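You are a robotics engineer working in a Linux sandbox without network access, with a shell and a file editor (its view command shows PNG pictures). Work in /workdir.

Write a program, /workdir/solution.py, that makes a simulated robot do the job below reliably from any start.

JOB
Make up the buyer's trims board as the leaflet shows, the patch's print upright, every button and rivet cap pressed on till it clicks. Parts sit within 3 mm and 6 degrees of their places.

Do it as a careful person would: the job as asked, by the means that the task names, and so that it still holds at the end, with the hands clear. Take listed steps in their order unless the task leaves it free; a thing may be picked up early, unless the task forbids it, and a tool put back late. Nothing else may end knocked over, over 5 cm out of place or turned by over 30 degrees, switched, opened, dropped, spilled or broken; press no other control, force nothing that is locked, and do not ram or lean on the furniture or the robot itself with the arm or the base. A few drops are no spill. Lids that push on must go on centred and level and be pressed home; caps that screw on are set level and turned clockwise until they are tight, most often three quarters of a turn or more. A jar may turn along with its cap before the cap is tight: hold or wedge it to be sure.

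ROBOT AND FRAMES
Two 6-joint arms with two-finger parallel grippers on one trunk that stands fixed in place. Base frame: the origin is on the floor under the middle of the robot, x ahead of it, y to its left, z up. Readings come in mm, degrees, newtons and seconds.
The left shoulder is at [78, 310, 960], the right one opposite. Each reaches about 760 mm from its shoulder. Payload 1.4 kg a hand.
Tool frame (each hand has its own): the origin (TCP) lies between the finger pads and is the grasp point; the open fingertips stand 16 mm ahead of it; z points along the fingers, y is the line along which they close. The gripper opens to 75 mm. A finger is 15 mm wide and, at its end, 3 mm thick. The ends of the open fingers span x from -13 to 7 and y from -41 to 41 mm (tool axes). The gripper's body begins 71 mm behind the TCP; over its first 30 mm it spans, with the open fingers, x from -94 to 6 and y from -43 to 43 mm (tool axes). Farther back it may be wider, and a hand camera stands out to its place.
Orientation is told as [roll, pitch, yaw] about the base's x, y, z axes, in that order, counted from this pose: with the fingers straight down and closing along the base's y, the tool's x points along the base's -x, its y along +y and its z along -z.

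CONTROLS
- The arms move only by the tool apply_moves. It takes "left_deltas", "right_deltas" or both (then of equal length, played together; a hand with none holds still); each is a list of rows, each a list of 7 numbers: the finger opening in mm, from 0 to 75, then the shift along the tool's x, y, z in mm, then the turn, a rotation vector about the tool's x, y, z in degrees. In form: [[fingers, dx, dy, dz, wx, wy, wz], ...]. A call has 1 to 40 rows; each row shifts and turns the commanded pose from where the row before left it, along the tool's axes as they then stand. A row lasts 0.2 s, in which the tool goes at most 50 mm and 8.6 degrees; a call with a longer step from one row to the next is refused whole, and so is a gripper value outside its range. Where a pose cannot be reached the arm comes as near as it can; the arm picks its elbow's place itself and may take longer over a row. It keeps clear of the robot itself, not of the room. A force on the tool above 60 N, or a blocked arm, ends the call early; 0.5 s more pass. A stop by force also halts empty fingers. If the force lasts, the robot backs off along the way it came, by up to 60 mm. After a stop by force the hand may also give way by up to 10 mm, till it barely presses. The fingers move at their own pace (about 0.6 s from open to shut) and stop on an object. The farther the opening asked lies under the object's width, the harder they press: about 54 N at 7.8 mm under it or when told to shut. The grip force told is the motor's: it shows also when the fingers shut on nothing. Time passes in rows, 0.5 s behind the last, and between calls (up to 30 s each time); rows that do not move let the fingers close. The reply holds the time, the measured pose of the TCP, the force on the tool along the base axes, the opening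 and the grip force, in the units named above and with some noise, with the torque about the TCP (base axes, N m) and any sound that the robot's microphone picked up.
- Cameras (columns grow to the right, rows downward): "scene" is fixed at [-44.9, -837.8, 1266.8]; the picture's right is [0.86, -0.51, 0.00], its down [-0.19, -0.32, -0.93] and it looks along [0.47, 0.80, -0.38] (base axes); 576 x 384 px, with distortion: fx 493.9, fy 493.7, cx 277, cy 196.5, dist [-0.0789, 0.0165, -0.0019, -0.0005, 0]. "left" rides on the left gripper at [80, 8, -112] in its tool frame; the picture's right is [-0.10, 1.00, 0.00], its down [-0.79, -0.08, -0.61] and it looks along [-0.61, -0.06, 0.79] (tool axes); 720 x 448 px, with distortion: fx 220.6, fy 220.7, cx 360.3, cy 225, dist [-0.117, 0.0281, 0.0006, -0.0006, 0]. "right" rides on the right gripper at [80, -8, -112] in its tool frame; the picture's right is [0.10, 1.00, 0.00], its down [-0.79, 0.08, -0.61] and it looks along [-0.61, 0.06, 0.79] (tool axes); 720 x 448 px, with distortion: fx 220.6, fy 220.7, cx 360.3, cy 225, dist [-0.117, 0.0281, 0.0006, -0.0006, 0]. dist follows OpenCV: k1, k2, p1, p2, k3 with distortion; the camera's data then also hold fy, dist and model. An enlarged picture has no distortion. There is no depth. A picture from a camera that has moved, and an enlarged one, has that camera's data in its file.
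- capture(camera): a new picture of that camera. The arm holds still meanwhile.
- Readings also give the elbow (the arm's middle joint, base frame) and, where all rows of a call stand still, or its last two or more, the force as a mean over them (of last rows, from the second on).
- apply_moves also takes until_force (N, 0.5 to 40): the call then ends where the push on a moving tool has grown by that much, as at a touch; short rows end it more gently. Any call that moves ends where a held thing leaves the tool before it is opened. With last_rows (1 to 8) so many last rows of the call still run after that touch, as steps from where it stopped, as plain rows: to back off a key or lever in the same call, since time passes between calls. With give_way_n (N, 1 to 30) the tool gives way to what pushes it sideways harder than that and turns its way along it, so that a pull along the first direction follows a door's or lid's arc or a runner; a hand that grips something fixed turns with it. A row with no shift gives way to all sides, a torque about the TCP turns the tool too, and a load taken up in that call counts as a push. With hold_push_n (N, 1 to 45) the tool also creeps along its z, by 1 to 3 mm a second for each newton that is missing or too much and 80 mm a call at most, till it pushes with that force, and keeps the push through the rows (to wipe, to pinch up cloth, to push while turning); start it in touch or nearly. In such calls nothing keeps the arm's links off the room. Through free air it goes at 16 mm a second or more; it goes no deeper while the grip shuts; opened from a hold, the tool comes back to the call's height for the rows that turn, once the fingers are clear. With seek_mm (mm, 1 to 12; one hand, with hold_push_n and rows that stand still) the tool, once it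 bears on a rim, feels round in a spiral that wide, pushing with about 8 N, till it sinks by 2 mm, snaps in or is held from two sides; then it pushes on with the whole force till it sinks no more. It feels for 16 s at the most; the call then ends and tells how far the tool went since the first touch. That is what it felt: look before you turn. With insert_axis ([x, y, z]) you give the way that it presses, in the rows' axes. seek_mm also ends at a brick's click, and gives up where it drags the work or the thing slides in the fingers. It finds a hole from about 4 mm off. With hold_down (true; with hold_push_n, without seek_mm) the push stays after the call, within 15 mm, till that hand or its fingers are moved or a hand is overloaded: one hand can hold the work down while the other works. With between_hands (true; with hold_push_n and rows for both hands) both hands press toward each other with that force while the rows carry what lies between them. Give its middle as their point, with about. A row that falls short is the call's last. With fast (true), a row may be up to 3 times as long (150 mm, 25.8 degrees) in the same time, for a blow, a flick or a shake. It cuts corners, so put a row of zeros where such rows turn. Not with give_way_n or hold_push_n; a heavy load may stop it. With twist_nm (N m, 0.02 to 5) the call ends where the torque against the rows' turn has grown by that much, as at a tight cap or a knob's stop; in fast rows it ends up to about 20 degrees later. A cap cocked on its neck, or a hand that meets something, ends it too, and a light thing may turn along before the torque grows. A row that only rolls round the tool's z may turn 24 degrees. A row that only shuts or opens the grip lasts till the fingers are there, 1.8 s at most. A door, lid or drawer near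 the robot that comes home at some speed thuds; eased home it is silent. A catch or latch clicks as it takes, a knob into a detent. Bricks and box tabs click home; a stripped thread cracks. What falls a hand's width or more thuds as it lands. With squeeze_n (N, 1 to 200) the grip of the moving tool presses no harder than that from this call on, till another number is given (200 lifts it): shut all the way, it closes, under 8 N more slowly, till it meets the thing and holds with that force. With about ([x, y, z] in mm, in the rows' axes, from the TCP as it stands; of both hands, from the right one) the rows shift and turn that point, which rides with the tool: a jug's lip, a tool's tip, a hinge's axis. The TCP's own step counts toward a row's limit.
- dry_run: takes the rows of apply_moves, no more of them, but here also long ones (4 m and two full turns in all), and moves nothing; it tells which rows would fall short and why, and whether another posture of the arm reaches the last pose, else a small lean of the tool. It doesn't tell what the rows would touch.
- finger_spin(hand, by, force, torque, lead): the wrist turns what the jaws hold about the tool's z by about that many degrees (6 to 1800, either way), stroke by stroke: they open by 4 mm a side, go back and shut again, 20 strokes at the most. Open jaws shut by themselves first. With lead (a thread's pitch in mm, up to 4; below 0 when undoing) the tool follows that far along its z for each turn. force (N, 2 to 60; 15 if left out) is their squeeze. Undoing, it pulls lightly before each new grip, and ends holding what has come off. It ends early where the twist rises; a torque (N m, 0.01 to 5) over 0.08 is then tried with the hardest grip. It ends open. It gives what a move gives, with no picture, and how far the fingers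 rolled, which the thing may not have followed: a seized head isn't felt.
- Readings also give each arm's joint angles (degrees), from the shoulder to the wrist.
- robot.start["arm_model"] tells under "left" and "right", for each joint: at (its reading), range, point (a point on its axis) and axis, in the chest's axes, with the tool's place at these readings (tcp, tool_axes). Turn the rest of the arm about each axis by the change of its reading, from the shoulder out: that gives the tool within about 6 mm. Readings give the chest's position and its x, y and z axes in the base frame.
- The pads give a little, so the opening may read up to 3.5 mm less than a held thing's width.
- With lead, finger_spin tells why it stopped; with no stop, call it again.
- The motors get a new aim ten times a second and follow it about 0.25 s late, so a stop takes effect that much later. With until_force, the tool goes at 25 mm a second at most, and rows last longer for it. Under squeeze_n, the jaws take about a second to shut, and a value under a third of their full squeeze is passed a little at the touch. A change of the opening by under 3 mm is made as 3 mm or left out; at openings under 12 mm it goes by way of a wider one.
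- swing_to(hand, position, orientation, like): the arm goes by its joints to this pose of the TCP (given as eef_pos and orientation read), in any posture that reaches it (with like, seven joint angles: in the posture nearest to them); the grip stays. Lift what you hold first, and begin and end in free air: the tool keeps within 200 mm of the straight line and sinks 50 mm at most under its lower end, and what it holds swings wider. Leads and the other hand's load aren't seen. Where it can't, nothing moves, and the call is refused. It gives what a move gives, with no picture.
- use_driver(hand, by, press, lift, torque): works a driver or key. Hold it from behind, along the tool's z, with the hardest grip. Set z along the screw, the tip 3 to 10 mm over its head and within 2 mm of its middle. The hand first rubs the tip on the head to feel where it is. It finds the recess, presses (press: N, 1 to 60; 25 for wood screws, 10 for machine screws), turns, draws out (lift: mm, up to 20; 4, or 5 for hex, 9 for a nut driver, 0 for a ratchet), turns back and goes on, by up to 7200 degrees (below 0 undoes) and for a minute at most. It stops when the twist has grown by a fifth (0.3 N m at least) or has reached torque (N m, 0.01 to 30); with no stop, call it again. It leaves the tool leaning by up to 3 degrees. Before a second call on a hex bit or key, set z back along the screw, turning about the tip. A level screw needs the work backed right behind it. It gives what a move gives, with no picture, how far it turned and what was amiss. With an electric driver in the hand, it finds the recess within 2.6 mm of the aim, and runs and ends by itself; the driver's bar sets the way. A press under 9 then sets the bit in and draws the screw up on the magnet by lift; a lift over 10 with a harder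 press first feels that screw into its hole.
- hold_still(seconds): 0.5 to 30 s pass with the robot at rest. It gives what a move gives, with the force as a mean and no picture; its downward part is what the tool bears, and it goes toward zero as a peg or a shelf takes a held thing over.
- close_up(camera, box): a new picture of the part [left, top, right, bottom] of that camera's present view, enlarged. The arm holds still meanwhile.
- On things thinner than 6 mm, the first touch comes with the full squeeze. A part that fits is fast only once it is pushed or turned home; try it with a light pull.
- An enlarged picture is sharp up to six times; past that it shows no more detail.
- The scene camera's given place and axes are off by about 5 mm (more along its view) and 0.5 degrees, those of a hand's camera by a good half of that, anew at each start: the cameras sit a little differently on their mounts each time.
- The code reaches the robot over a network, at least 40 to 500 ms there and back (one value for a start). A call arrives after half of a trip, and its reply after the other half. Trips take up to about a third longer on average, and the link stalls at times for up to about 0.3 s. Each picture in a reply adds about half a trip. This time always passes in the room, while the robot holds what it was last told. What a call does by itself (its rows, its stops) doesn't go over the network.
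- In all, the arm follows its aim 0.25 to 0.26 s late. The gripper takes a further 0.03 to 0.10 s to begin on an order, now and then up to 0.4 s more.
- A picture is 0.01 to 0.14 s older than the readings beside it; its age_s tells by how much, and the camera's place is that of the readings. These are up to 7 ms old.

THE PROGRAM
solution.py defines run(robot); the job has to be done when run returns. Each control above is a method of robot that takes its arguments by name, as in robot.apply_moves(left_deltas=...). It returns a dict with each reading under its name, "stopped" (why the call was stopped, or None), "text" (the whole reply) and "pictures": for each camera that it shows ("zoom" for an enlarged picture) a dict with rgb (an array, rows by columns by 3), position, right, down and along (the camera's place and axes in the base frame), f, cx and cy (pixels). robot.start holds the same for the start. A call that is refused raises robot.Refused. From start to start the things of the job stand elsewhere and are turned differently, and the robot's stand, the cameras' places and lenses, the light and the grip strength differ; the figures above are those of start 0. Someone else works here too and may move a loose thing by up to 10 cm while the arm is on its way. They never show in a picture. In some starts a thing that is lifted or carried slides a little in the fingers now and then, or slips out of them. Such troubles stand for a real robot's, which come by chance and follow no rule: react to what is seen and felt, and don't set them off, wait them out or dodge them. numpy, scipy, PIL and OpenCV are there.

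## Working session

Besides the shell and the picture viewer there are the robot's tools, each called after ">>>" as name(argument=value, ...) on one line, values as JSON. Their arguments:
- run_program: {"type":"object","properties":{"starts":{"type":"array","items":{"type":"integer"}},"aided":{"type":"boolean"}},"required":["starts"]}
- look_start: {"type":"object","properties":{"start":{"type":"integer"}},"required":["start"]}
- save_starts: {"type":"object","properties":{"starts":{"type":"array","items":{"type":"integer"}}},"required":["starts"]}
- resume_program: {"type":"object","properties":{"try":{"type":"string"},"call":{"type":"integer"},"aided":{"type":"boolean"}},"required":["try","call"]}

Start 0 reads:
time_s: 0.0
left_eef_pos: [275.4, 443.9, 1001.1]
left_orientation: [0.8, 0.1, 0.2]
left_contact_force: [0.9, -0.4, -0.9]
left_ft_torque: [0.02, -0.01, 0.0]
left_grip_width: 74.9
left_grip_force: 0.1
left_joint angles: [-28.6, 5.2, 0.0, 94.4, 80.1, 90.7, -28.5]
left_elbow: [98.9, 320.8, 1223.0]
right_eef_pos: [305.6, -544.0, 959.4]
right_orientation: [-0.9, 0.0, -0.1]
right_contact_force: [0.1, -0.6, -0.8]
right_ft_torque: [-0.03, -0.01, 0.01]
right_grip_width: 74.9
right_grip_force: 0.1
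right_joint angles: [-39.8, 23.3, 0.0, 81.1, 75.1, 90.7, -39.7]
right_elbow: [155.0, -380.0, 1202.0]
chest position: [0.1, -0.1, 959.9]
chest axes: [[1.0, -0.0002, 0.0], [0.0002, 1.0, 0.0], [0.0, 0.0, 1.0]]
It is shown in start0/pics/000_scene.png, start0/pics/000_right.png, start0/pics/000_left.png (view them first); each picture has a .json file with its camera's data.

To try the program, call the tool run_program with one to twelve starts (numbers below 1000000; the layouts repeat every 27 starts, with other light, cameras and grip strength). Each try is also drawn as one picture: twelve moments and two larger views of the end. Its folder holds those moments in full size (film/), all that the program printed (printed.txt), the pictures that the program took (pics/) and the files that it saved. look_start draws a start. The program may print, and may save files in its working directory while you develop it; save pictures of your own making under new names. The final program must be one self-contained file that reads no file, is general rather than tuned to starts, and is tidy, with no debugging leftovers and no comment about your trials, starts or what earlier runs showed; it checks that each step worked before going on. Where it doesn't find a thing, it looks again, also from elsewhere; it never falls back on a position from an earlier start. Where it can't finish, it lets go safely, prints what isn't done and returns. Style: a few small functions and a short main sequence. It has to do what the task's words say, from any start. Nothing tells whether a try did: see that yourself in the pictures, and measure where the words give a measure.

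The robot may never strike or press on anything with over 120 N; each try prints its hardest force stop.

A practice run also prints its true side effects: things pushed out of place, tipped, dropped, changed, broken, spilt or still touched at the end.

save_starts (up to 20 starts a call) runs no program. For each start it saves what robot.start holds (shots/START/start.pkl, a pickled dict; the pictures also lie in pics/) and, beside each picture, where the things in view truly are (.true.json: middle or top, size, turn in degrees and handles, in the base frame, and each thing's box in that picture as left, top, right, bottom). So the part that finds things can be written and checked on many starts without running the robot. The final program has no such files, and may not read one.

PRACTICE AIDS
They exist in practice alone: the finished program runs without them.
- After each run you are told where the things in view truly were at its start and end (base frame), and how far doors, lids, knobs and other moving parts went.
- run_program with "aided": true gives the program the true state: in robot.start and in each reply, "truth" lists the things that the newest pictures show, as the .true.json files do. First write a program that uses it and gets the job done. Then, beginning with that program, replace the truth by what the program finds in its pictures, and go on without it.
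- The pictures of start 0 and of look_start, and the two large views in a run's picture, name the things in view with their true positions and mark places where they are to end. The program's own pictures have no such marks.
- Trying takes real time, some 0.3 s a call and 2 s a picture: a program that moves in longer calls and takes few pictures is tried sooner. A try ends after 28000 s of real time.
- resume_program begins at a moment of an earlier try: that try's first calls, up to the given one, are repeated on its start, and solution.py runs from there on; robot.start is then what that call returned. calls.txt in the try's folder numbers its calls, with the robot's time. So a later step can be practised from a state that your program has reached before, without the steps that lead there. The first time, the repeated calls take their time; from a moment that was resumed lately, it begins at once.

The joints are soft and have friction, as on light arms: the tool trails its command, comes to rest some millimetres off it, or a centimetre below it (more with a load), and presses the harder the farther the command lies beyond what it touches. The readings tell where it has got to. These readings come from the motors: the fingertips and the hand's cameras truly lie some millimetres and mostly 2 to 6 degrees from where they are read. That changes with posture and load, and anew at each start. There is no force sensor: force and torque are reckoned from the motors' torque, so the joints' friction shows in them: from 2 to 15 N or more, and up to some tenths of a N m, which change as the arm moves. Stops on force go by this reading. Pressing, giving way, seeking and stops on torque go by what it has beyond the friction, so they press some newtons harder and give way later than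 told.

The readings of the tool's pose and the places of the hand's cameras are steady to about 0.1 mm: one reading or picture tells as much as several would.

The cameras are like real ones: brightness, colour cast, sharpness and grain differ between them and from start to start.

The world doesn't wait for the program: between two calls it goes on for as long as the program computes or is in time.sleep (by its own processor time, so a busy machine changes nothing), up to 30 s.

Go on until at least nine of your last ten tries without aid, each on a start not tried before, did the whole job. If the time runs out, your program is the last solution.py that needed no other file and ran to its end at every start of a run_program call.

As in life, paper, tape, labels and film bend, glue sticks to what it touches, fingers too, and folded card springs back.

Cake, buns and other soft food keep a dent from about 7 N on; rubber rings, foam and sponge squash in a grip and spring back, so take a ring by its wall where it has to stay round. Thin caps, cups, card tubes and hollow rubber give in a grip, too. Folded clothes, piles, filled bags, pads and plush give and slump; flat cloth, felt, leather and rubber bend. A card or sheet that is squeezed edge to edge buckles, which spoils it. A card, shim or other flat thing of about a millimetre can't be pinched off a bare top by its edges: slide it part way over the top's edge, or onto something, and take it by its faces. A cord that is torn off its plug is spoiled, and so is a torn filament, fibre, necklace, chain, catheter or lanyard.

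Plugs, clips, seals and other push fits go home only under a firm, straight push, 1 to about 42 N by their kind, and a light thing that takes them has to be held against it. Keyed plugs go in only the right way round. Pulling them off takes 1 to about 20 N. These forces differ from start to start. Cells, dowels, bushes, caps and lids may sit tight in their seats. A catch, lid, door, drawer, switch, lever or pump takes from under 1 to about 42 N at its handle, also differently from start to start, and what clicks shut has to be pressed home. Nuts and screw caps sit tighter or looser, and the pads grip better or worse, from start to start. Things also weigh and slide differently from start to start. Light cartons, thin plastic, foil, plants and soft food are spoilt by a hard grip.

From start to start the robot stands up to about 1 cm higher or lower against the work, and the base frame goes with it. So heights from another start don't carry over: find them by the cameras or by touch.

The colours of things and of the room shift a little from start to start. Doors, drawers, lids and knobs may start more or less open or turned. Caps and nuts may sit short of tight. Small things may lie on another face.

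```bash
cd /workdir; ls -laR . | head -50; cat start0/pics/*.json; nproc; free -g; python3 -c "import cv2, scipy, numpy, sys; print(cv2.__version__, scipy.__version__, numpy.__version__, sys.version)"
```

```text
.:
total 16
drwxr-xr-x  4 agent agent 4096 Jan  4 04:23 .
drwxr-xr-x 22 root  root  4096 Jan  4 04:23 ..
drwxr-xr-x  2 agent agent 4096 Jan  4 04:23 pics
drwxr-xr-x  3 agent agent 4096 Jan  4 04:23 start0

./pics:
total 8
drwxr-xr-x 2 agent agent 4096 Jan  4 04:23 .
drwxr-xr-x 4 agent agent 4096 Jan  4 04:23 ..

./start0:
total 12
drwxr-xr-x 3 agent agent 4096 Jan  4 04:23 .
drwxr-xr-x 4 agent agent 4096 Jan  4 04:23 ..
drwxr-xr-x 2 agent agent 4096 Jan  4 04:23 pics

./start0/pics:
total 1268
drwxr-xr-x 2 agent agent   4096 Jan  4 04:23 .
drwxr-xr-x 3 agent agent   4096 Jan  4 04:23 ..
-rw-r--r-- 1 agent agent    275 Jan  1  1970 000_left.json
-rw-r--r-- 1 agent agent 409803 Jan  1  1970 000_left.png
-rw-r--r-- 1 agent agent    276 Jan  1  1970 000_right.json
-rw-r--r-- 1 agent agent 483030 Jan  1  1970 000_right.png
-rw-r--r-- 1 agent agent    277 Jan  1  1970 000_scene.json
-rw-r--r-- 1 agent agent 380481 Jan  1  1970 000_scene.png
{"position": [195.7, 450.4, 1112.8], "right": [0.0945, 0.9954, 0.0144], "down": [0.7881, -0.0837, 0.6098], "along": [0.6082, -0.0463, -0.7924], "f": 220.6, "cx": 360.3, "cy": 225.0, "fy": 220.7, "dist": [-0.117, 0.0281, 0.0006, -0.0006, 0], "model": "radial", "age_s": 0.043}{"position": [225.2, -550.2, 1070.7], "right": [-0.0948, 0.9954, -0.0136], "down": [0.7878, 0.0834, 0.6103], "along": [0.6086, 0.0472, -0.7921], "f": 220.6, "cx": 360.3, "cy": 225.0, "fy": 220.7, "dist": [-0.117, 0.0281, 0.0006, -0.0006, 0], "model": "radial", "age_s": 0.037}{"position": [-44.9, -837.8, 1266.8], "right": [0.8616, -0.5075, 0.0], "down": [-0.1908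, -0.3239, -0.9267], "along": [0.4703, 0.7984, -0.3759], "f": 493.9, "cx": 277.0, "cy": 196.5, "fy": 493.7, "dist": [-0.0789, 0.0165, -0.0019, -0.0005, 0], "model": "radial", "age_s": 0.023}2
               total        used        free      shared  buff/cache   available
Mem:               3           0           3           0           0           3
Swap:              0           0           0
4.12.0 1.16.1 2.3.5 3.13.15 (main, Aug  5 2026, 12:25:43) [GCC 15.3.0]
```

View /workdir/start0/pics/000_scene.png

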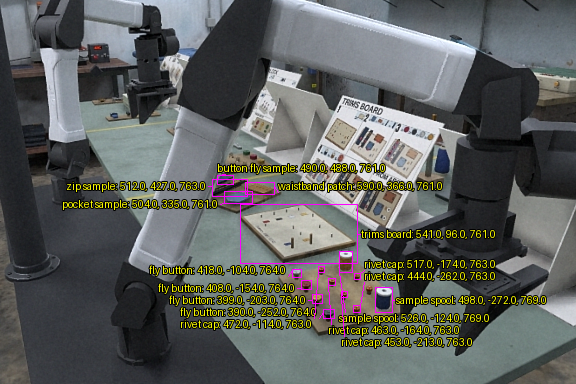

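View /workdir/start0/pics/000_right.png

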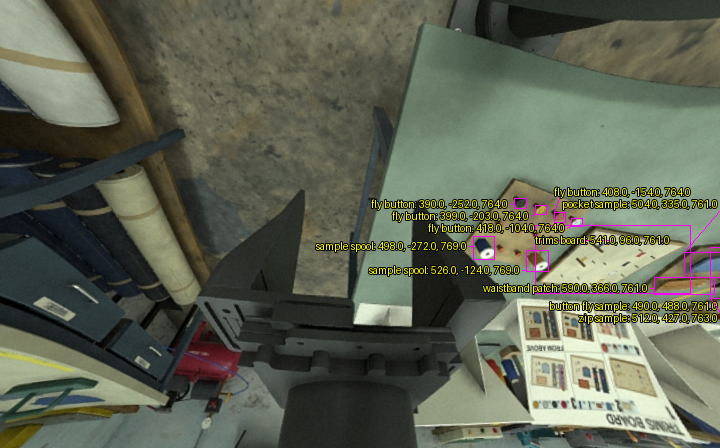

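View /workdir/start0/pics/000_left.png

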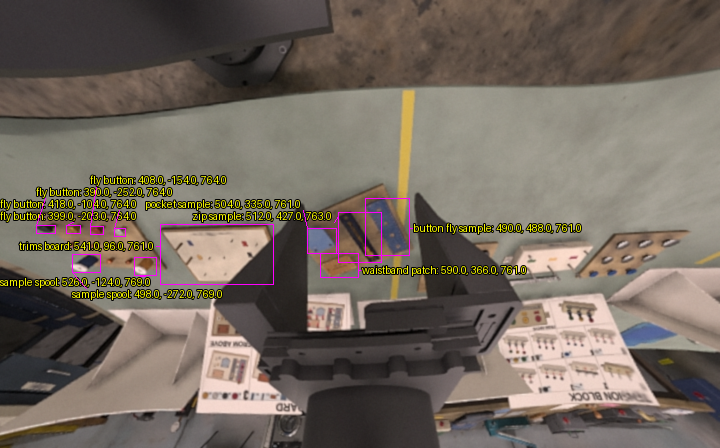

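>>> save_starts(starts=[0,1,2,3,4,5,6,7,8,9,10,11,12,13])

```text
shots/0: start.pkl, pics/000_scene.true.json, pics/000_right.true.json, pics/000_left.true.json
shots/1: start.pkl, pics/000_scene.true.json, pics/000_right.true.json, pics/000_left.true.json
shots/2: start.pkl, pics/000_scene.true.json, pics/000_right.true.json, pics/000_left.true.json
shots/3: start.pkl, pics/000_scene.true.json, pics/000_right.true.json, pics/000_left.true.json
shots/4: start.pkl, pics/000_scene.true.json, pics/000_right.true.json, pics/000_left.true.json
shots/5: start.pkl, pics/000_scene.true.json, pics/000_right.true.json, pics/000_left.true.json
shots/6: start.pkl, pics/000_scene.true.json, pics/000_right.true.json, pics/000_left.true.json
shots/7: start.pkl, pics/000_scene.true.json, pics/000_right.true.json, pics/000_left.true.json
shots/8: start.pkl, pics/000_scene.true.json, pics/000_right.true.json, pics/000_left.true.json
shots/9: start.pkl, pics/000_scene.true.json, pics/000_right.true.json, pics/000_left.true.json
shots/10: start.pkl, pics/000_scene.true.json, pics/000_right.true.json, pics/000_left.true.json
shots/11: start.pkl, pics/000_scene.true.json, pics/000_right.true.json, pics/000_left.true.json
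shots/12: start.pkl, pics/000_scene.true.json, pics/000_right.true.json, pics/000_left.true.json
shots/13: start.pkl, pics/000_scene.true.json, pics/000_right.true.json, pics/000_left.true.json
```

>>> look_start(start=1)

```text
time_s: 0.0
left_eef_pos: [320.9, 94.9, 969.5]
left_orientation: [0.1, -0.6, -0.4]
left_contact_force: [-0.2, 1.2, -0.1]
left_ft_torque: [0.01, -0.02, 0.01]
left_grip_width: 75.0
left_grip_force: 0.1
left_joint angles: [34.2, 20.8, 0.0, 82.2, 76.6, 90.4, 33.8]
left_elbow: [153.9, 236.0, 1206.8]
right_eef_pos: [338.5, -203.8, 968.7]
right_orientation: [-0.2, -0.4, 0.2]
right_contact_force: [-0.1, -0.3, 0.2]
right_ft_torque: [0.01, 0.0, -0.02]
right_grip_width: 75.0
right_grip_force: 0.1
right_joint angles: [16.8, 13.8, 0.0, 91.5, 74.3, 90.3, 16.6]
right_elbow: [140.2, -276.1, 1215.9]
chest position: [0.0, 0.0, 959.9]
chest axes: [[1.0, 0.0, 0.0], [0.0, 1.0, 0.0], [0.0, 0.0, 1.0]]
pictures: runs/002_start1/pics/000_scene.png, runs/002_start1/pics/000_right.png, runs/002_start1/pics/000_left.png
```

```bash
cd /workdir; ls -R shots/0; cat shots/0/pics/000_scene.true.json; echo; python3 -c "
import pickle
s=pickle.load(open('shots/0/start.pkl','rb'))
for k,v in s.items():
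    if k=='pictures':
        for c,p in v.items(): print(c,{a:(b.shape if hasattr(b,'shape') and b.ndim>1 else b) for a,b in p.items()})
    else: print(k,repr(v))
"
```

```text
shots/0:
pics
start.pkl

shots/0/pics:
000_left.json
000_left.png
000_left.true.json
000_right.json
000_right.png
000_right.true.json
000_scene.json
000_scene.png
000_scene.true.json
{"time_s": 0.0, "things": [{"name": "trims board", "centre": [541.0, 96.0, 761.0], "size": [256.0, 190.0, 38.0], "yaw": -95.0, "tilt": 0, "foot_top_z": [742.0, 780.0], "box": [240, 204, 357, 263]}, {"name": "button fly sample", "centre": [490.0, 488.0, 761.0], "size": [40.0, 150.0, 4.0], "yaw": -70.0, "tilt": 0, "foot_top_z": [759.0, 763.0], "box": [217, 175, 233, 184]}, {"name": "zip sample", "centre": [512.0, 427.0, 763.0], "size": [28.0, 150.0, 8.0], "yaw": -70.0, "tilt": 0, "foot_top_z": [759.0, 767.0], "box": [212, 179, 247, 196]}, {"name": "waistband patch", "centre": [590.0, 366.0, 761.0], "size": [75.0, 50.0, 4.0], "yaw": -70.0, "tilt": 0, "foot_top_z": [759.0, 763.0], "box": [245, 182, 274, 194]}, {"name": "pocket sample", "centre": [504.0, 335.0, 761.0], "size": [56.0, 69.0, 4.0], "yaw": -70.0, "tilt": 0, "foot_top_z": [759.0, 763.0], "box": [224, 191, 252, 203]}, {"name": "sample spool", "centre": [526.0, -124.0, 769.0], "size": [27.0, 27.0, 36.0], "yaw": -101.0, "tilt": 0, "foot_top_z": [751.0, 787.0], "box": [339, 251, 352, 272]}, {"name": "sample spool", "centre": [498.0, -272.0, 769.0], "size": [27.0, 27.0, 36.0], "yaw": -101.0, "tilt": 0, "foot_top_z": [751.0, 787.0], "box": [375, 287, 392, 312]}, {"name": "fly button", "centre": [399.0, -203.0, 764.0], "size": [19.0, 19.0, 11.0], "yaw": -101.0, "tilt": 0, "foot_top_z": [759.0, 769.0], "box": [312, 294, 322, 303]}, {"name": "fly button", "centre": [418.0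, -104.0, 764.0], "size": [19.0, 19.0, 11.0], "yaw": -101.0, "tilt": 0, "foot_top_z": [759.0, 769.0], "box": [292, 269, 301, 277]}, {"name": "fly button", "centre": [390.0, -252.0, 764.0], "size": [19.0, 19.0, 11.0], "yaw": -101.0, "tilt": 0, "foot_top_z": [759.0, 769.0], "box": [323, 309, 334, 318]}, {"name": "fly button", "centre": [408.0, -154.0, 764.0], "size": [19.0, 19.0, 11.0], "yaw": -101.0, "tilt": 0, "foot_top_z": [759.0, 769.0], "box": [301, 280, 311, 289]}, {"name": "rivet cap", "centre": [472.0, -114.0, 763.0], "size": [12.0, 12.0, 8.0], "yaw": -101.0, "tilt": 0, "foot_top_z": [759.0, 767.0], "box": [318, 266, 324, 272]}, {"name": "rivet cap", "centre": [463.0, -164.0, 763.0], "size": [12.0, 12.0, 8.0], "yaw": -101.0, "tilt": 0, "foot_top_z": [759.0, 767.0], "box": [328, 278, 335, 285]}, {"name": "rivet cap", "centre": [453.0, -213.0, 763.0], "size": [12.0, 12.0, 8.0], "yaw": -101.0, "tilt": 0, "foot_top_z": [759.0, 767.0], "box": [341, 291, 347, 297]}, {"name": "rivet cap", "centre": [444.0, -262.0, 763.0], "size": [12.0, 12.0, 8.0], "yaw": -101.0, "tilt": 0, "foot_top_z": [759.0, 767.0], "box": [353, 305, 360, 312]}, {"name": "rivet cap", "centre": [517.0, -174.0, 763.0], "size": [12.0, 12.0, 8.0], "yaw": -101.0, "tilt": 0, "foot_top_z": [759.0, 767.0], "box": [354, 273, 360, 279]}]}
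stopped None
text 'time_s: 0.0\nleft_eef_pos: [275.4, 443.9, 1001.1]\nleft_orientation: [0.8, 0.1, 0.2]\nleft_contact_force: [0.9, -0.4, -0.9]\nleft_ft_torque: [0.02, -0.01, 0.0]\nleft_grip_width: 74.9\nleft_grip_force: 0.1\nleft_joint angles: [-28.6, 5.2, 0.0, 94.4, 80.1, 90.7, -28.5]\nleft_elbow: [98.9, 320.8, 1223.0]\nright_eef_pos: [305.6, -544.0, 959.4]\nright_orientation: [-0.9, 0.0, -0.1]\nright_contact_force: [0.1, -0.6, -0.8]\nright_ft_torque: [-0.03, -0.01, 0.01]\nright_grip_width: 74.9\nright_grip_force: 0.1\nright_joint angles: [-39.8, 23.3, 0.0, 81.1, 75.1, 90.7, -39.7]\nright_elbow: [155.0, -380.0, 1202.0]\nchest position: [0.1, -0.1, 959.9]\nchest axes: [[1.0, -0.0002, 0.0], [0.0002, 1.0, 0.0], [0.0, 0.0, 1.0]]'
time_s 0.0
left_eef_pos [275.4, 443.9, 1001.1]
left_orientation [0.8, 0.1, 0.2]
left_contact_force [0.9, -0.4, -0.9]
left_ft_torque [0.02, -0.01, 0.0]
left_grip_width 74.9
left_grip_force 0.1
left_joint angles [-28.6, 5.2, 0.0, 94.4, 80.1, 90.7, -28.5]
left_elbow [98.9, 320.8, 1223.0]
right_eef_pos [305.6, -544.0, 959.4]
right_orientation [-0.9, 0.0, -0.1]
right_contact_force [0.1, -0.6, -0.8]
right_ft_torque [-0.03, -0.01, 0.01]
right_grip_width 74.9
right_grip_force 0.1
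right_joint angles [-39.8, 23.3, 0.0, 81.1, 75.1, 90.7, -39.7]
right_elbow [155.0, -380.0, 1202.0]
chest position [0.1, -0.1, 959.9]
chest axes [[1.0, -0.0002, 0.0], [0.0002, 1.0, 0.0], [0.0, 0.0, 1.0]]
scene {'position': array([ -44.9, -837.8, 1266.8]), 'right': array([ 0.8616, -0.5075,  0.    ]), 'down': array([-0.1908, -0.3239, -0.9267]), 'along': array([ 0.4703,  0.7984, -0.3759]), 'f': 493.9, 'cx': 277.0, 'cy': 196.5, 'fy': 493.7, 'dist': array([-0.0789,  0.0165, -0.0019, -0.0005,  0.    ]), 'model': 'radial', 'age_s': 0.023, 'rgb': (384, 576, 3)}
right {'position': array([ 225.2, -550.2, 1070.7]), 'right': array([-0.0948,  0.9954, -0.0136]), 'down': array([0.7878, 0.0834, 0.6103]), 'along': array([ 0.6086,  0.0472, -0.7921]), 'f': 220.6, 'cx': 360.3, 'cy': 225.0, 'fy': 220.7, 'dist': array([-0.117 ,  0.0281,  0.0006, -0.0006,  0.    ]), 'model': 'radial', 'age_s': 0.037, 'rgb': (448, 720, 3)}
left {'position': array([ 195.7,  450.4, 1112.8]), 'right': array([0.0945, 0.9954, 0.0144]), 'down': array([ 0.7881, -0.0837,  0.6098]), 'along': array([ 0.6082, -0.0463, -0.7924]), 'f': 220.6, 'cx': 360.3, 'cy': 225.0, 'fy': 220.7, 'dist': array([-0.117 ,  0.0281,  0.0006, -0.0006,  0.    ]), 'model': 'radial', 'age_s': 0.043, 'rgb': (448, 720, 3)}
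arm_model {'left': {'at': [-28.63, 5.2, 0.0, 94.37, 80.14, 90.71, -28.46], 'range': [[-148.0, 173.0], [-88.0, 118.0], [0.0, 0.0], [2.0, 175.0], [-88.0, 88.0], [2.0, 178.0], [-118.0, 118.0]], 'point': [[60.0, 300.0, -40.9], [77.6, 309.6, 0.0], [77.6, 309.6, 0.0], [98.6, 321.0, 262.9], [319.4, 441.6, 281.3], [354.4, 460.7, 207.5], [319.6, 442.3, 172.0]], 'axis': [[0.0, 0.0, -1.0], [-0.4792, 0.8777, 0.0], [0.0, 0.0, 0.0], [-0.4792, 0.8777, 0.0], [-0.4792, 0.8777, 0.0], [0.8777, 0.4792, 0.0051], [0.0015, -0.0133, 0.9999]], 'slides': [False, False, False, False, False, False, False], 'tcp': [275.4, 443.9, 41.1], 'tool_axes': [[-1.0, -0.0031, 0.0014], [-0.0031, 0.9999, 0.0133], [-0.0015, 0.0133, -0.9999]]}, 'right': {'at': [-39.81, 23.29, 0.0, 81.09, 75.1, 90.69, -39.68], 'range': [[-148.0, 173.0], [-88.0, 118.0], [0.0, 0.0], [2.0, 175.0], [-88.0, 88.0], [2.0, 178.0], [-118.0, 118.0]], 'point': [[60.0, -300.0, -40.9], [75.4, -312.8, 0.0], [75.4, -312.8, 0.0], [155.6, -379.6, 242.5], [349.3, -541.1, 239.8], [380.1, -566.8, 166.1], [349.8, -542.1, 130.5]], 'axis': [[0.0, 0.0, 1.0], [0.6403, 0.7682, 0.0], [0.0, 0.0, 0.0], [0.6403, 0.7682, 0.0], [0.6403, 0.7682, 0.0], [-0.7681, 0.6402, -0.009], [-0.0008, -0.0149, -0.9999]], 'slides': [False, False, False, False, False, False, False], 'tcp': [305.7, -543.9, -0.5], 'tool_axes': [[-1.0, 0.0024, 0.0007], [0.0024, 0.9999, -0.015], [-0.0008, -0.0149, -0.9999]]}}
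```

View /workdir/runs/002_start1/pics/000_scene.png

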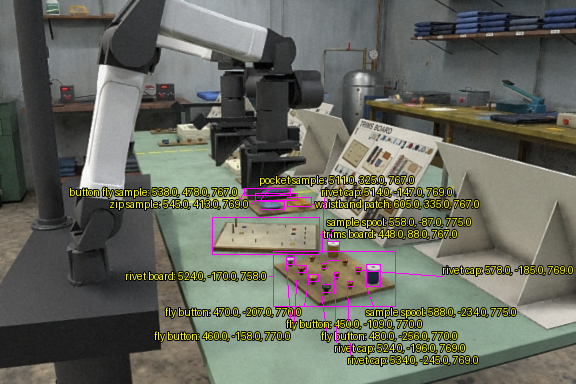

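View /workdir/runs/002_start1/pics/000_left.png

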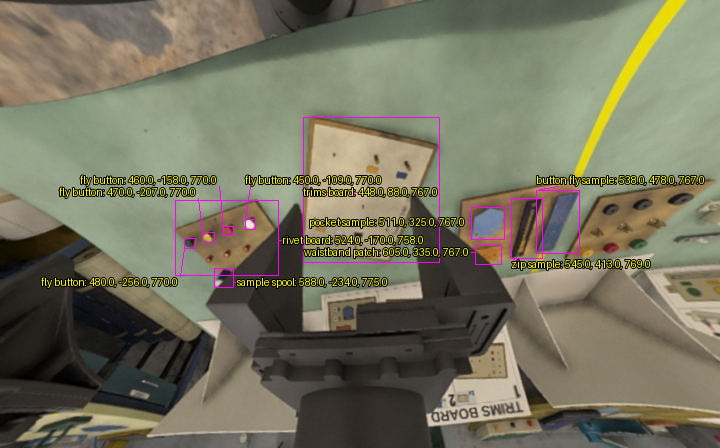

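>>> save_starts(starts=[14,15,16,17,18,19,20,21,22,23,24,25,26])

```text
shots/14: start.pkl, pics/000_scene.true.json, pics/000_right.true.json, pics/000_left.true.json
shots/15: start.pkl, pics/000_scene.true.json, pics/000_right.true.json, pics/000_left.true.json
shots/16: start.pkl, pics/000_scene.true.json, pics/000_right.true.json, pics/000_left.true.json
shots/17: start.pkl, pics/000_scene.true.json, pics/000_right.true.json, pics/000_left.true.json
shots/18: start.pkl, pics/000_scene.true.json, pics/000_right.true.json, pics/000_left.true.json
shots/19: start.pkl, pics/000_scene.true.json, pics/000_right.true.json, pics/000_left.true.json
shots/20: start.pkl, pics/000_scene.true.json, pics/000_right.true.json, pics/000_left.true.json
shots/21: start.pkl, pics/000_scene.true.json, pics/000_right.true.json, pics/000_left.true.json
shots/22: start.pkl, pics/000_scene.true.json, pics/000_right.true.json, pics/000_left.true.json
shots/23: start.pkl, pics/000_scene.true.json, pics/000_right.true.json, pics/000_left.true.json
shots/24: start.pkl, pics/000_scene.true.json, pics/000_right.true.json, pics/000_left.true.json
shots/25: start.pkl, pics/000_scene.true.json, pics/000_right.true.json, pics/000_left.true.json
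shots/26: start.pkl, pics/000_scene.true.json, pics/000_right.true.json, pics/000_left.true.json
```

```bash
cd /workdir; cat > tab.py <<'E'
import json,glob,pickle
for s in range(27):
    th={}
    for c in ['scene','left','right']:
        try: d=json.load(open(f'shots/{s}/pics/000_{c}.true.json'))
        except: continue
        for t in d['things']:
            th[(t['name'],tuple(t['centre']))]=t
    st=pickle.load(open(f'shots/{s}/start.pkl','rb'))
    print('==',s,st['left_eef_pos'],st['right_eef_pos'])
    by={}
    for (n,c),t in th.items(): by.setdefault(n,[]).append(t)
    o=[]
    for n,l in by.items():
        if n in('fly button','rivet cap'): o.append(f'{n}x{len(l)}')
        elif n=='sample spool': o.append(f'spoolx{len(l)}')
        else: o.append(f"{n[:9]} {[int(x) for x in l[0]['centre']]} {int(l[0]['yaw'])}")
    print('  ','; '.join(sorted(o)))
E
python3 tab.py
python3 -c "
import cv2,numpy as np
ims=[cv2.imread(f'shots/{s}/pics/000_scene.png') for s in range(12)]
cv2.imwrite('/tmp/a.png',np.vstack([np.hstack(ims[i*3:i*3+3]) for i in range(4)]))"
```

```text
== 0 [275.4, 443.9, 1001.1] [305.6, -544.0, 959.4]
   button fl [490, 488, 761] -70; fly buttonx4; pocket sa [504, 335, 761] -70; rivet capx5; spoolx2; trims boa [541, 96, 761] -95; waistband [590, 366, 761] -70; zip sampl [512, 427, 763] -70
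== 1 [320.9, 94.9, 969.5] [338.5, -203.8, 968.7]
   button fl [538, 478, 767] -84; fly buttonx4; pocket sa [511, 325, 767] -84; rivet boa [524, -170, 758] -79; rivet capx4; spoolx2; trims boa [448, 88, 767] 161; waistband [605, 335, 767] -84; zip sampl [545, 413, 769] -84
== 2 [312.0, 114.0, 960.4] [254.3, -473.0, 958.7]
   button fl [403, 507, 758] -80; fly buttonx4; leaflet [705, 195, 871] -87; pocket sa [388, 352, 758] -80; rivet boa [543, -175, 749] -76; sample re [418, 423, 747] -80; spoolx2; trims boa [414, 114, 758] 163; waistband [481, 370, 758] -80; zip sampl [415, 443, 760] -80
== 3 [390.7, 412.4, 945.8] [326.7, -314.5, 1007.0]
   button fl [549, 328, 750] -85; fly buttonx4; pocket sa [521, 176, 750] -85; rivet capx5; spoolx2; trims boa [590, -61, 750] -93; waistband [613, 184, 750] -85; zip sampl [555, 263, 752] -85
== 4 [367.5, 287.2, 959.7] [286.7, -424.3, 995.7]
   button fl [367, 599, 762] -110; fly buttonx4; pocket sa [280, 473, 762] -110; rivet capx5; spoolx2; trims boa [438, 222, 762] -87; waistband [365, 441, 762] -110; zip sampl [345, 538, 764] -110
== 5 [266.3, 65.4, 964.4] [238.8, -493.4, 962.7]
   button fl [394, 443, 767] -65; fly buttonx4; pocket sa [421, 291, 767] -65; sample re [430, 366, 756] -65; spoolx2; trims boa [501, 56, 767] -78; waistband [505, 330, 767] -65; zip sampl [422, 384, 769] -65
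== 6 [263.8, 73.8, 990.8] [309.4, -243.6, 962.1]
   button fl [581, 398, 760] -113; fly buttonx4; pocket sa [484, 277, 760] -113; rivet boa [395, -229, 751] -87; rivet capx4; spoolx2; trims boa [520, 43, 760] 147; waistband [571, 240, 760] -113; zip sampl [555, 338, 762] -113
== 7 [266.2, 67.1, 971.1] [282.9, -177.7, 998.4]
   button fl [561, 466, 753] -84; fly buttonx4; pocket sa [535, 314, 753] -84; rivet boa [509, -178, 744] -115; spoolx2; trims boa [531, 94, 753] -95; waistband [629, 324, 753] -84; zip sampl [568, 402, 755] -84
== 8 [266.7, 455.7, 996.0] [259.5, -468.6, 997.0]
   button fl [561, 480, 763] -100; fly buttonx4; pocket sa [494, 341, 763] -100; rivet capx1; sample re [546, 397, 753] -100; seat bush [570, 636, 758] -94; spoolx2; trims boa [431, 125, 763] 167; waistband [587, 325, 763] -100; zip sampl [550, 416, 765] -100
== 9 [273.2, 18.9, 952.9] [294.7, -261.2, 991.5]
   button fl [540, 347, 750] -91; fly buttonx4; pocket sa [496, 199, 750] -91; rivet capx5; spoolx2; trims boa [352, -28, 750] 79; waistband [589, 197, 750] -91; zip sampl [539, 282, 752] -91
== 10 [272.2, 32.7, 961.0] [332.5, -357.6, 959.6]
   button fl [630, 327, 763] -108; fly buttonx4; pocket sa [543, 199, 763] -108; rivet boa [466, -324, 754] -116; rivet capx2; sample re [603, 246, 752] -108; spoolx2; trims boa [544, -25, 763] -105; waistband [633, 169, 763] -108; zip sampl [610, 265, 765] -108
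== 11 [324.0, 87.1, 962.8] [337.5, -200.7, 962.3]
   button fl [531, 466, 760] -65; fly buttonx4; pocket sa [558, 314, 760] -65; rivet capx5; spoolx2; trims boa [451, 104, 760] -176; waistband [640, 352, 760] -65; zip sampl [558, 407, 762] -65
== 12 [274.2, 7.1, 963.0] [332.3, -387.4, 962.0]
   button fl [668, 257, 765] -134; fly buttonx4; pocket sa [536, 177, 764] -134; rivet capx5; spoolx2; trims boa [562, -124, 765] -97; waistband [600, 114, 765] -134; zip sampl [622, 210, 767] -134
== 13 [308.8, 124.2, 959.8] [337.1, -203.9, 959.4]
   button fl [542, 484, 762] -127; fly buttonx4; pocket sa [422, 390, 762] -127; rivet boa [501, -194, 753] -112; rivet capx1; sample re [491, 417, 752] -127; spoolx2; trims boa [502, 105, 762] -87; waistband [493, 335, 762] -127; zip sampl [503, 433, 764] -127
== 14 [273.4, 18.2, 969.9] [274.5, -283.7, 968.8]
   button fl [646, 337, 767] -103; fly buttonx4; pocket sa [570, 202, 767] -103; rivet boa [512, -318, 758] -75; spoolx2; trims boa [543, -37, 767] 89; waistband [663, 180, 767] -103; zip sampl [631, 274, 769] -103
== 15 [320.4, 97.4, 965.1] [340.2, -196.4, 965.3]
   button fl [628, 423, 763] -111; fly buttonx4; pocket sa [537, 298, 763] -111; rivet boa [426, -161, 754] -110; rivet capx4; spoolx2; trims boa [425, 101, 763] 164; waistband [624, 266, 763] -111; zip sampl [605, 363, 765] -111
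== 16 [323.0, 77.6, 953.5] [354.0, -253.0, 953.0]
   button fl [587, 426, 751] -95; fly buttonx4; pocket sa [532, 280, 751] -95; rivet boa [553, -259, 742] -126; sample re [580, 341, 740] -95; spoolx2; trims boa [450, 56, 751] -88; waistband [627, 273, 751] -95; zip sampl [582, 361, 753] -95
== 17 [305.6, 132.3, 958.0] [264.8, -460.4, 956.2]
   button fl [476, 515, 755] -86; fly buttonx4; leaflet [732, 170, 869] -96; pocket sa [445, 363, 755] -86; rivet boa [448, -124, 746] -69; rivet capx2; sample re [482, 430, 745] -86; spoolx2; trims boa [440, 125, 755] 175; waistband [538, 370, 755] -86; zip sampl [481, 450, 757] -86
== 18 [254.6, 95.6, 1016.5] [302.1, -139.4, 960.8]
   button fl [527, 528, 758] -106; fly buttonx4; pocket sa [447, 396, 758] -106; rivet boa [476, -127, 749] -105; spoolx2; trims boa [427, 149, 758] 13; waistband [537, 371, 758] -106; zip sampl [510, 466, 760] -106
== 19 [281.1, 435.6, 964.1] [288.7, -165.8, 1017.1]
   button fl [474, 463, 764] -90; fly buttonx4; pocket sa [432, 313, 763] -90; rivet capx5; spoolx2; trims boa [346, 136, 764] 170; waistband [527, 314, 764] -90; zip sampl [474, 398, 766] -90
== 20 [271.7, 32.8, 964.7] [301.8, -252.6, 1016.2]
   button fl [448, 344, 761] -86; fly buttonx4; pocket sa [417, 192, 761] -86; rivet boa [518, -275, 752] -104; sample re [454, 259, 751] -86; spoolx2; trims boa [450, -10, 761] 13; waistband [511, 199, 761] -86; zip sampl [452, 279, 763] -86
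== 21 [312.5, 114.1, 990.3] [257.4, -468.4, 962.7]
   button fl [363, 501, 762] -87; fly buttonx4; pocket sa [327, 351, 762] -87; rivet capx5; spoolx2; trims boa [403, 108, 762] 162; waistband [422, 355, 762] -87; zip sampl [366, 436, 764] -87
== 22 [350.7, 180.7, 963.8] [258.7, -467.8, 988.7]
   button fl [507, 503, 761] -109; fly buttonx4; pocket sa [422, 374, 761] -109; rivet boa [548, -156, 752] -83; sample re [480, 423, 751] -109; spoolx2; trims boa [499, 137, 761] -5; waistband [508, 345, 761] -109; zip sampl [486, 441, 763] -109
== 23 [302.8, 139.6, 980.8] [322.9, -526.4, 952.5]
   button fl [530, 506, 754] -92; fly buttonx4; pocket sa [482, 359, 754] -92; rivet capx5; spoolx2; trims boa [544, 129, 754] -95; waistband [577, 356, 754] -92; zip sampl [528, 441, 756] -92
== 24 [272.3, 31.9, 955.3] [338.9, -276.0, 954.3]
   button fl [434, 385, 752] -71; fly buttonx4; pocket sa [444, 231, 752] -71; rivet boa [545, -247, 743] -85; rivet capx2; sample re [462, 305, 742] -71; spoolx2; trims boa [457, 30, 752] 22; waistband [533, 262, 752] -71; zip sampl [456, 324, 754] -71
== 25 [320.7, 86.9, 965.3] [254.5, -474.2, 964.5]
   button fl [444, 464, 762] -108; fly buttonx4; pocket sa [358, 335, 762] -108; rivet capx5; spoolx2; trims boa [463, 100, 762] -9; waistband [446, 306, 762] -108; zip sampl [423, 402, 764] -108
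== 26 [361.3, 162.1, 952.1] [300.1, -145.7, 999.6]
   button fl [398, 528, 749] -89; fly buttonx4; pocket sa [361, 378, 749] -89; rivet capx5; spoolx2; trims boa [420, 133, 749] -9; waistband [454, 380, 749] -89; zip sampl [400, 463, 751] -89
```

View /tmp/a.png

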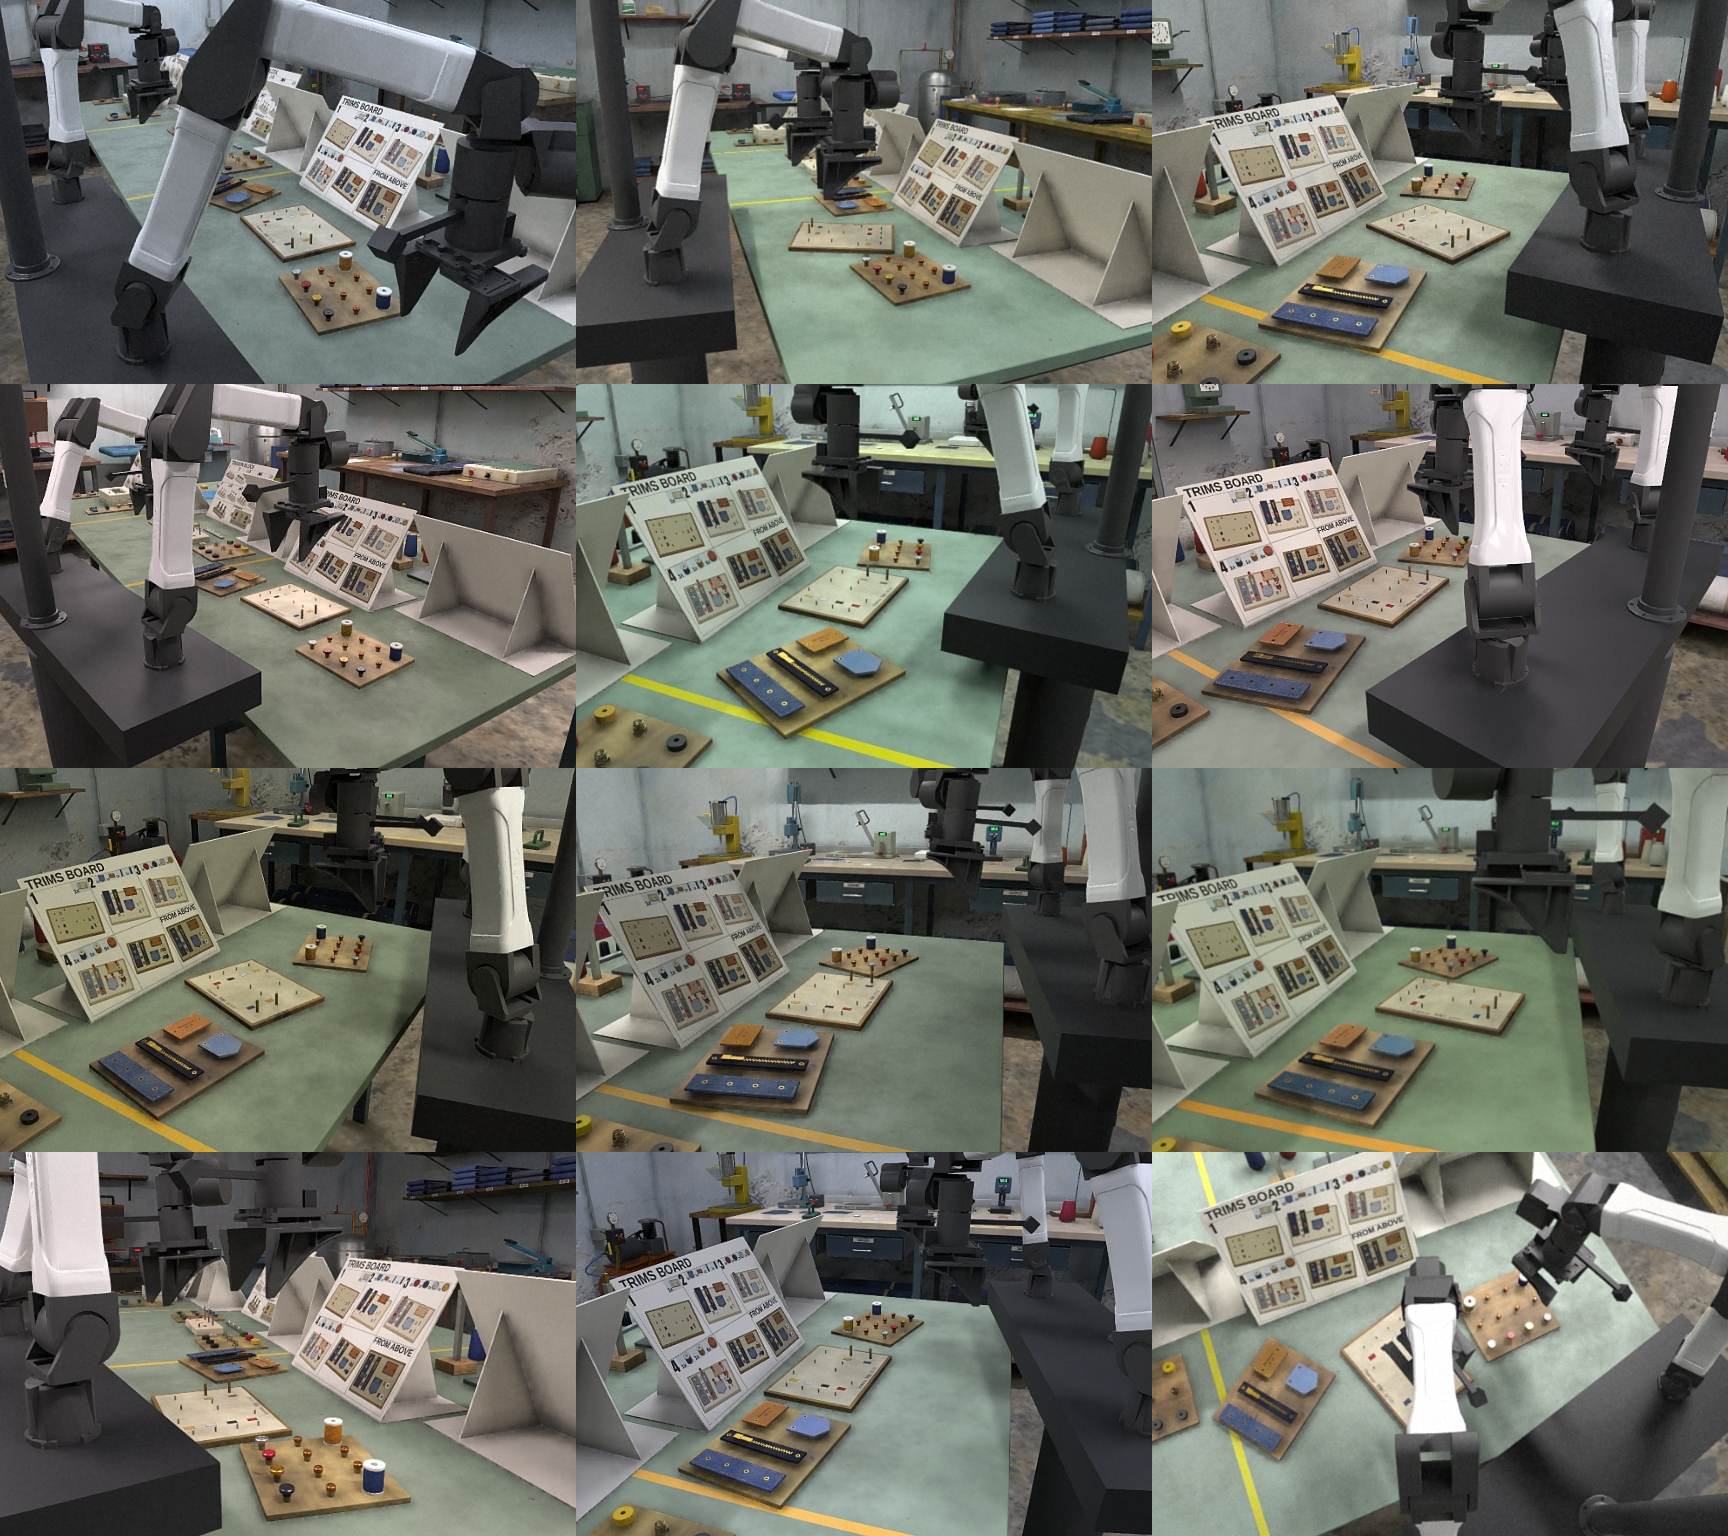

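```bash
cd /workdir; cat > solution.py <<'E'
import numpy as np, cv2
from scipy.spatial.transform import Rotation as Rot
R0=np.diag([-1.,1,-1])
def ori(rpy): return Rot.from_euler('xyz',rpy,degrees=True).as_matrix()@R0
def run(robot):
    print(robot.start.get('truth'))
    for b in ([20,70,260,260],[30,90,150,180],[100,80,220,170],[140,70,260,160],[60,160,180,250],[120,140,240,230],[200,175,340,265],[130,235,340,365],[275,140,365,200]):
        r=robot.close_up(camera='scene',box=b)
        print({k:(v.shape if k=='rgb' else v) for k,v in r['pictures']['zoom'].items()})
        print(r['text'])
E
```

```text
(no output)
```

>>> run_program(starts=[4], aided=true)

```text
start 4: the program ran to its end; ended at 1 s after 9 calls; force stops 0; side effects: none; picture: runs/004_start4/film.png
truly, at the start (base frame, mm): trims board middle [438.0, 222.0, 762.0], turned -87.0 degrees; button fly sample middle [367.0, 599.0, 762.0], turned -110.0 degrees; zip sample middle [345.0, 538.0, 764.0], turned -110.0 degrees; waistband patch middle [365.0, 441.0, 762.0], turned -110.0 degrees; pocket sample middle [280.0, 473.0, 762.0], turned -110.0 degrees; sample spool middle [473.0, 22.0, 770.0], turned -72.0 degrees; sample spool middle [520.0, -120.0, 770.0], turned -72.0 degrees; fly button middle [400.0, -107.0, 766.0], turned -72.0 degrees; fly button middle [369.0, -12.0, 766.0], turned -72.0 degrees; fly button middle [415.0, -154.0, 766.0], turned -72.0 degrees; fly button middle [384.0, -59.0, 766.0], turned -72.0 degrees; rivet cap middle [421.0, 5.0, 765.0], turned -72.0 degrees; rivet cap middle [436.0, -42.0, 765.0], turned -72.0 degrees; rivet cap middle [452.0, -90.0, 765.0], turned -72.0 degrees; rivet cap middle [468.0, -137.0, 765.0], turned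 -72.0 degrees; rivet cap middle [489.0, -25.0, 765.0], turned -72.0 degrees
truly, at the end (base frame, mm): trims board middle [438.0, 222.0, 762.0], turned -87.0 degrees; button fly sample middle [367.0, 599.0, 762.0], turned -110.0 degrees; zip sample middle [345.0, 538.0, 764.0], turned -110.0 degrees; waistband patch middle [365.0, 441.0, 762.0], turned -110.0 degrees; pocket sample middle [280.0, 473.0, 762.0], turned -110.0 degrees; sample spool middle [473.0, 22.0, 770.0], turned -72.0 degrees; sample spool middle [520.0, -120.0, 770.0], turned -72.0 degrees; fly button middle [400.0, -107.0, 766.0], turned -72.0 degrees; fly button middle [369.0, -12.0, 766.0], turned -72.0 degrees; fly button middle [415.0, -154.0, 766.0], turned -72.0 degrees; fly button middle [384.0, -59.0, 766.0], turned -72.0 degrees; rivet cap middle [421.0, 5.0, 765.0], turned -72.0 degrees; rivet cap middle [436.0, -42.0, 765.0], turned -72.0 degrees; rivet cap middle [452.0, -90.0, 765.0], turned -72.0 degrees; rivet cap middle [468.0, -137.0, 765.0], turned -72.0 degrees; rivet cap middle [489.0, -25.0, 765.0], turned -72.0 degrees
03,  1.1486e+03]), 'right': array([-0.8818, -0.4717,  0.    ]), 'down': array([-0.1758,  0.3286, -0.928 ]), 'along': array([ 0.4377, -0.8182, -0.3726]), 'f': 1939.4, 'cx': 1080.0, 'cy': 452.9, 'age_s': 0.092, 'rgb': (384, 576, 3)}
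4.16 times; it has an f, cx and cy of its own
{'position': array([-5.0000e-01,  1.0246e+03,  1.1486e+03]), 'right': array([-0.8818, -0.4717,  0.    ]), 'down': array([-0.1758,  0.3286, -0.928 ]), 'along': array([ 0.4377, -0.8182, -0.3726]), 'f': 1956.1, 'cx': 784.5, 'cy': 495.3, 'age_s': 0.095, 'rgb': (384, 576, 3)}
4.20 times; it has an f, cx and cy of its own
{'position': array([-5.0000e-01,  1.0246e+03,  1.1486e+03]), 'right': array([-0.8818, -0.4717,  0.    ]), 'down': array([-0.1758,  0.3286, -0.928 ]), 'along': array([ 0.4377, -0.8182, -0.3726]), 'f': 1959.8, 'cx': 614.9, 'cy': 537.6, 'age_s': 0.101, 'rgb': (384, 576, 3)}
4.21 times; it has an f, cx and cy of its own
{'position': array([-5.0000e-01,  1.0246e+03,  1.1486e+03]), 'right': array([-0.8818, -0.4717,  0.    ]), 'down': array([-0.1758,  0.3286, -0.928 ]), 'along': array([ 0.4377, -0.8182, -0.3726]), 'f': 1954.2, 'cx': 955.2, 'cy': 154.6, 'age_s': 0.107, 'rgb': (384, 576, 3)}
4.19 times; it has an f, cx and cy of its own
{'position': array([-5.0000e-01,  1.0246e+03,  1.1486e+03]), 'right': array([-0.8818, -0.4717,  0.    ]), 'down': array([-0.1758,  0.3286, -0.928 ]), 'along': array([ 0.4377, -0.8182, -0.3726]), 'f': 1969.3, 'cx': 700.8, 'cy': 240.6, 'age_s': 0.09, 'rgb': (384, 576, 3)}
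4.23 times; it has an f, cx and cy of its own
{'position': array([-5.0000e-01,  1.0246e+03,  1.1486e+03]), 'right': array([-0.8818, -0.4717,  0.    ]), 'down': array([-0.1758,  0.3286, -0.928 ]), 'along': array([ 0.4377, -0.8182, -0.3726]), 'f': 1909.8, 'cx': 316.6, 'cy': 94.9, 'age_s': 0.097, 'rgb': (384, 576, 3)}
4.10 times; it has an f, cx and cy of its own
{'position': array([-5.0000e-01,  1.0246e+03,  1.1486e+03]), 'right': array([-0.8818, -0.4717,  0.    ]), 'down': array([-0.1758,  0.3286, -0.928 ]), 'along': array([ 0.4377, -0.8182, -0.3726]), 'f': 1256.5, 'cx': 403.7, 'cy': -91.9, 'age_s': 0.093, 'rgb': (384, 576, 3)}
2.70 times; it has an f, cx and cy of its own
{'position': array([-5.0000e-01,  1.0246e+03,  1.1486e+03]), 'right': array([-0.8818, -0.4717,  0.    ]), 'down': array([-0.1758,  0.3286, -0.928 ]), 'along': array([ 0.4377, -0.8182, -0.3726]), 'f': 2971.1, 'cx': 12.8, 'cy': 361.4, 'age_s': 0.109, 'rgb': (384, 576, 3)}
6.38 times; it has an f, cx and cy of its own
```

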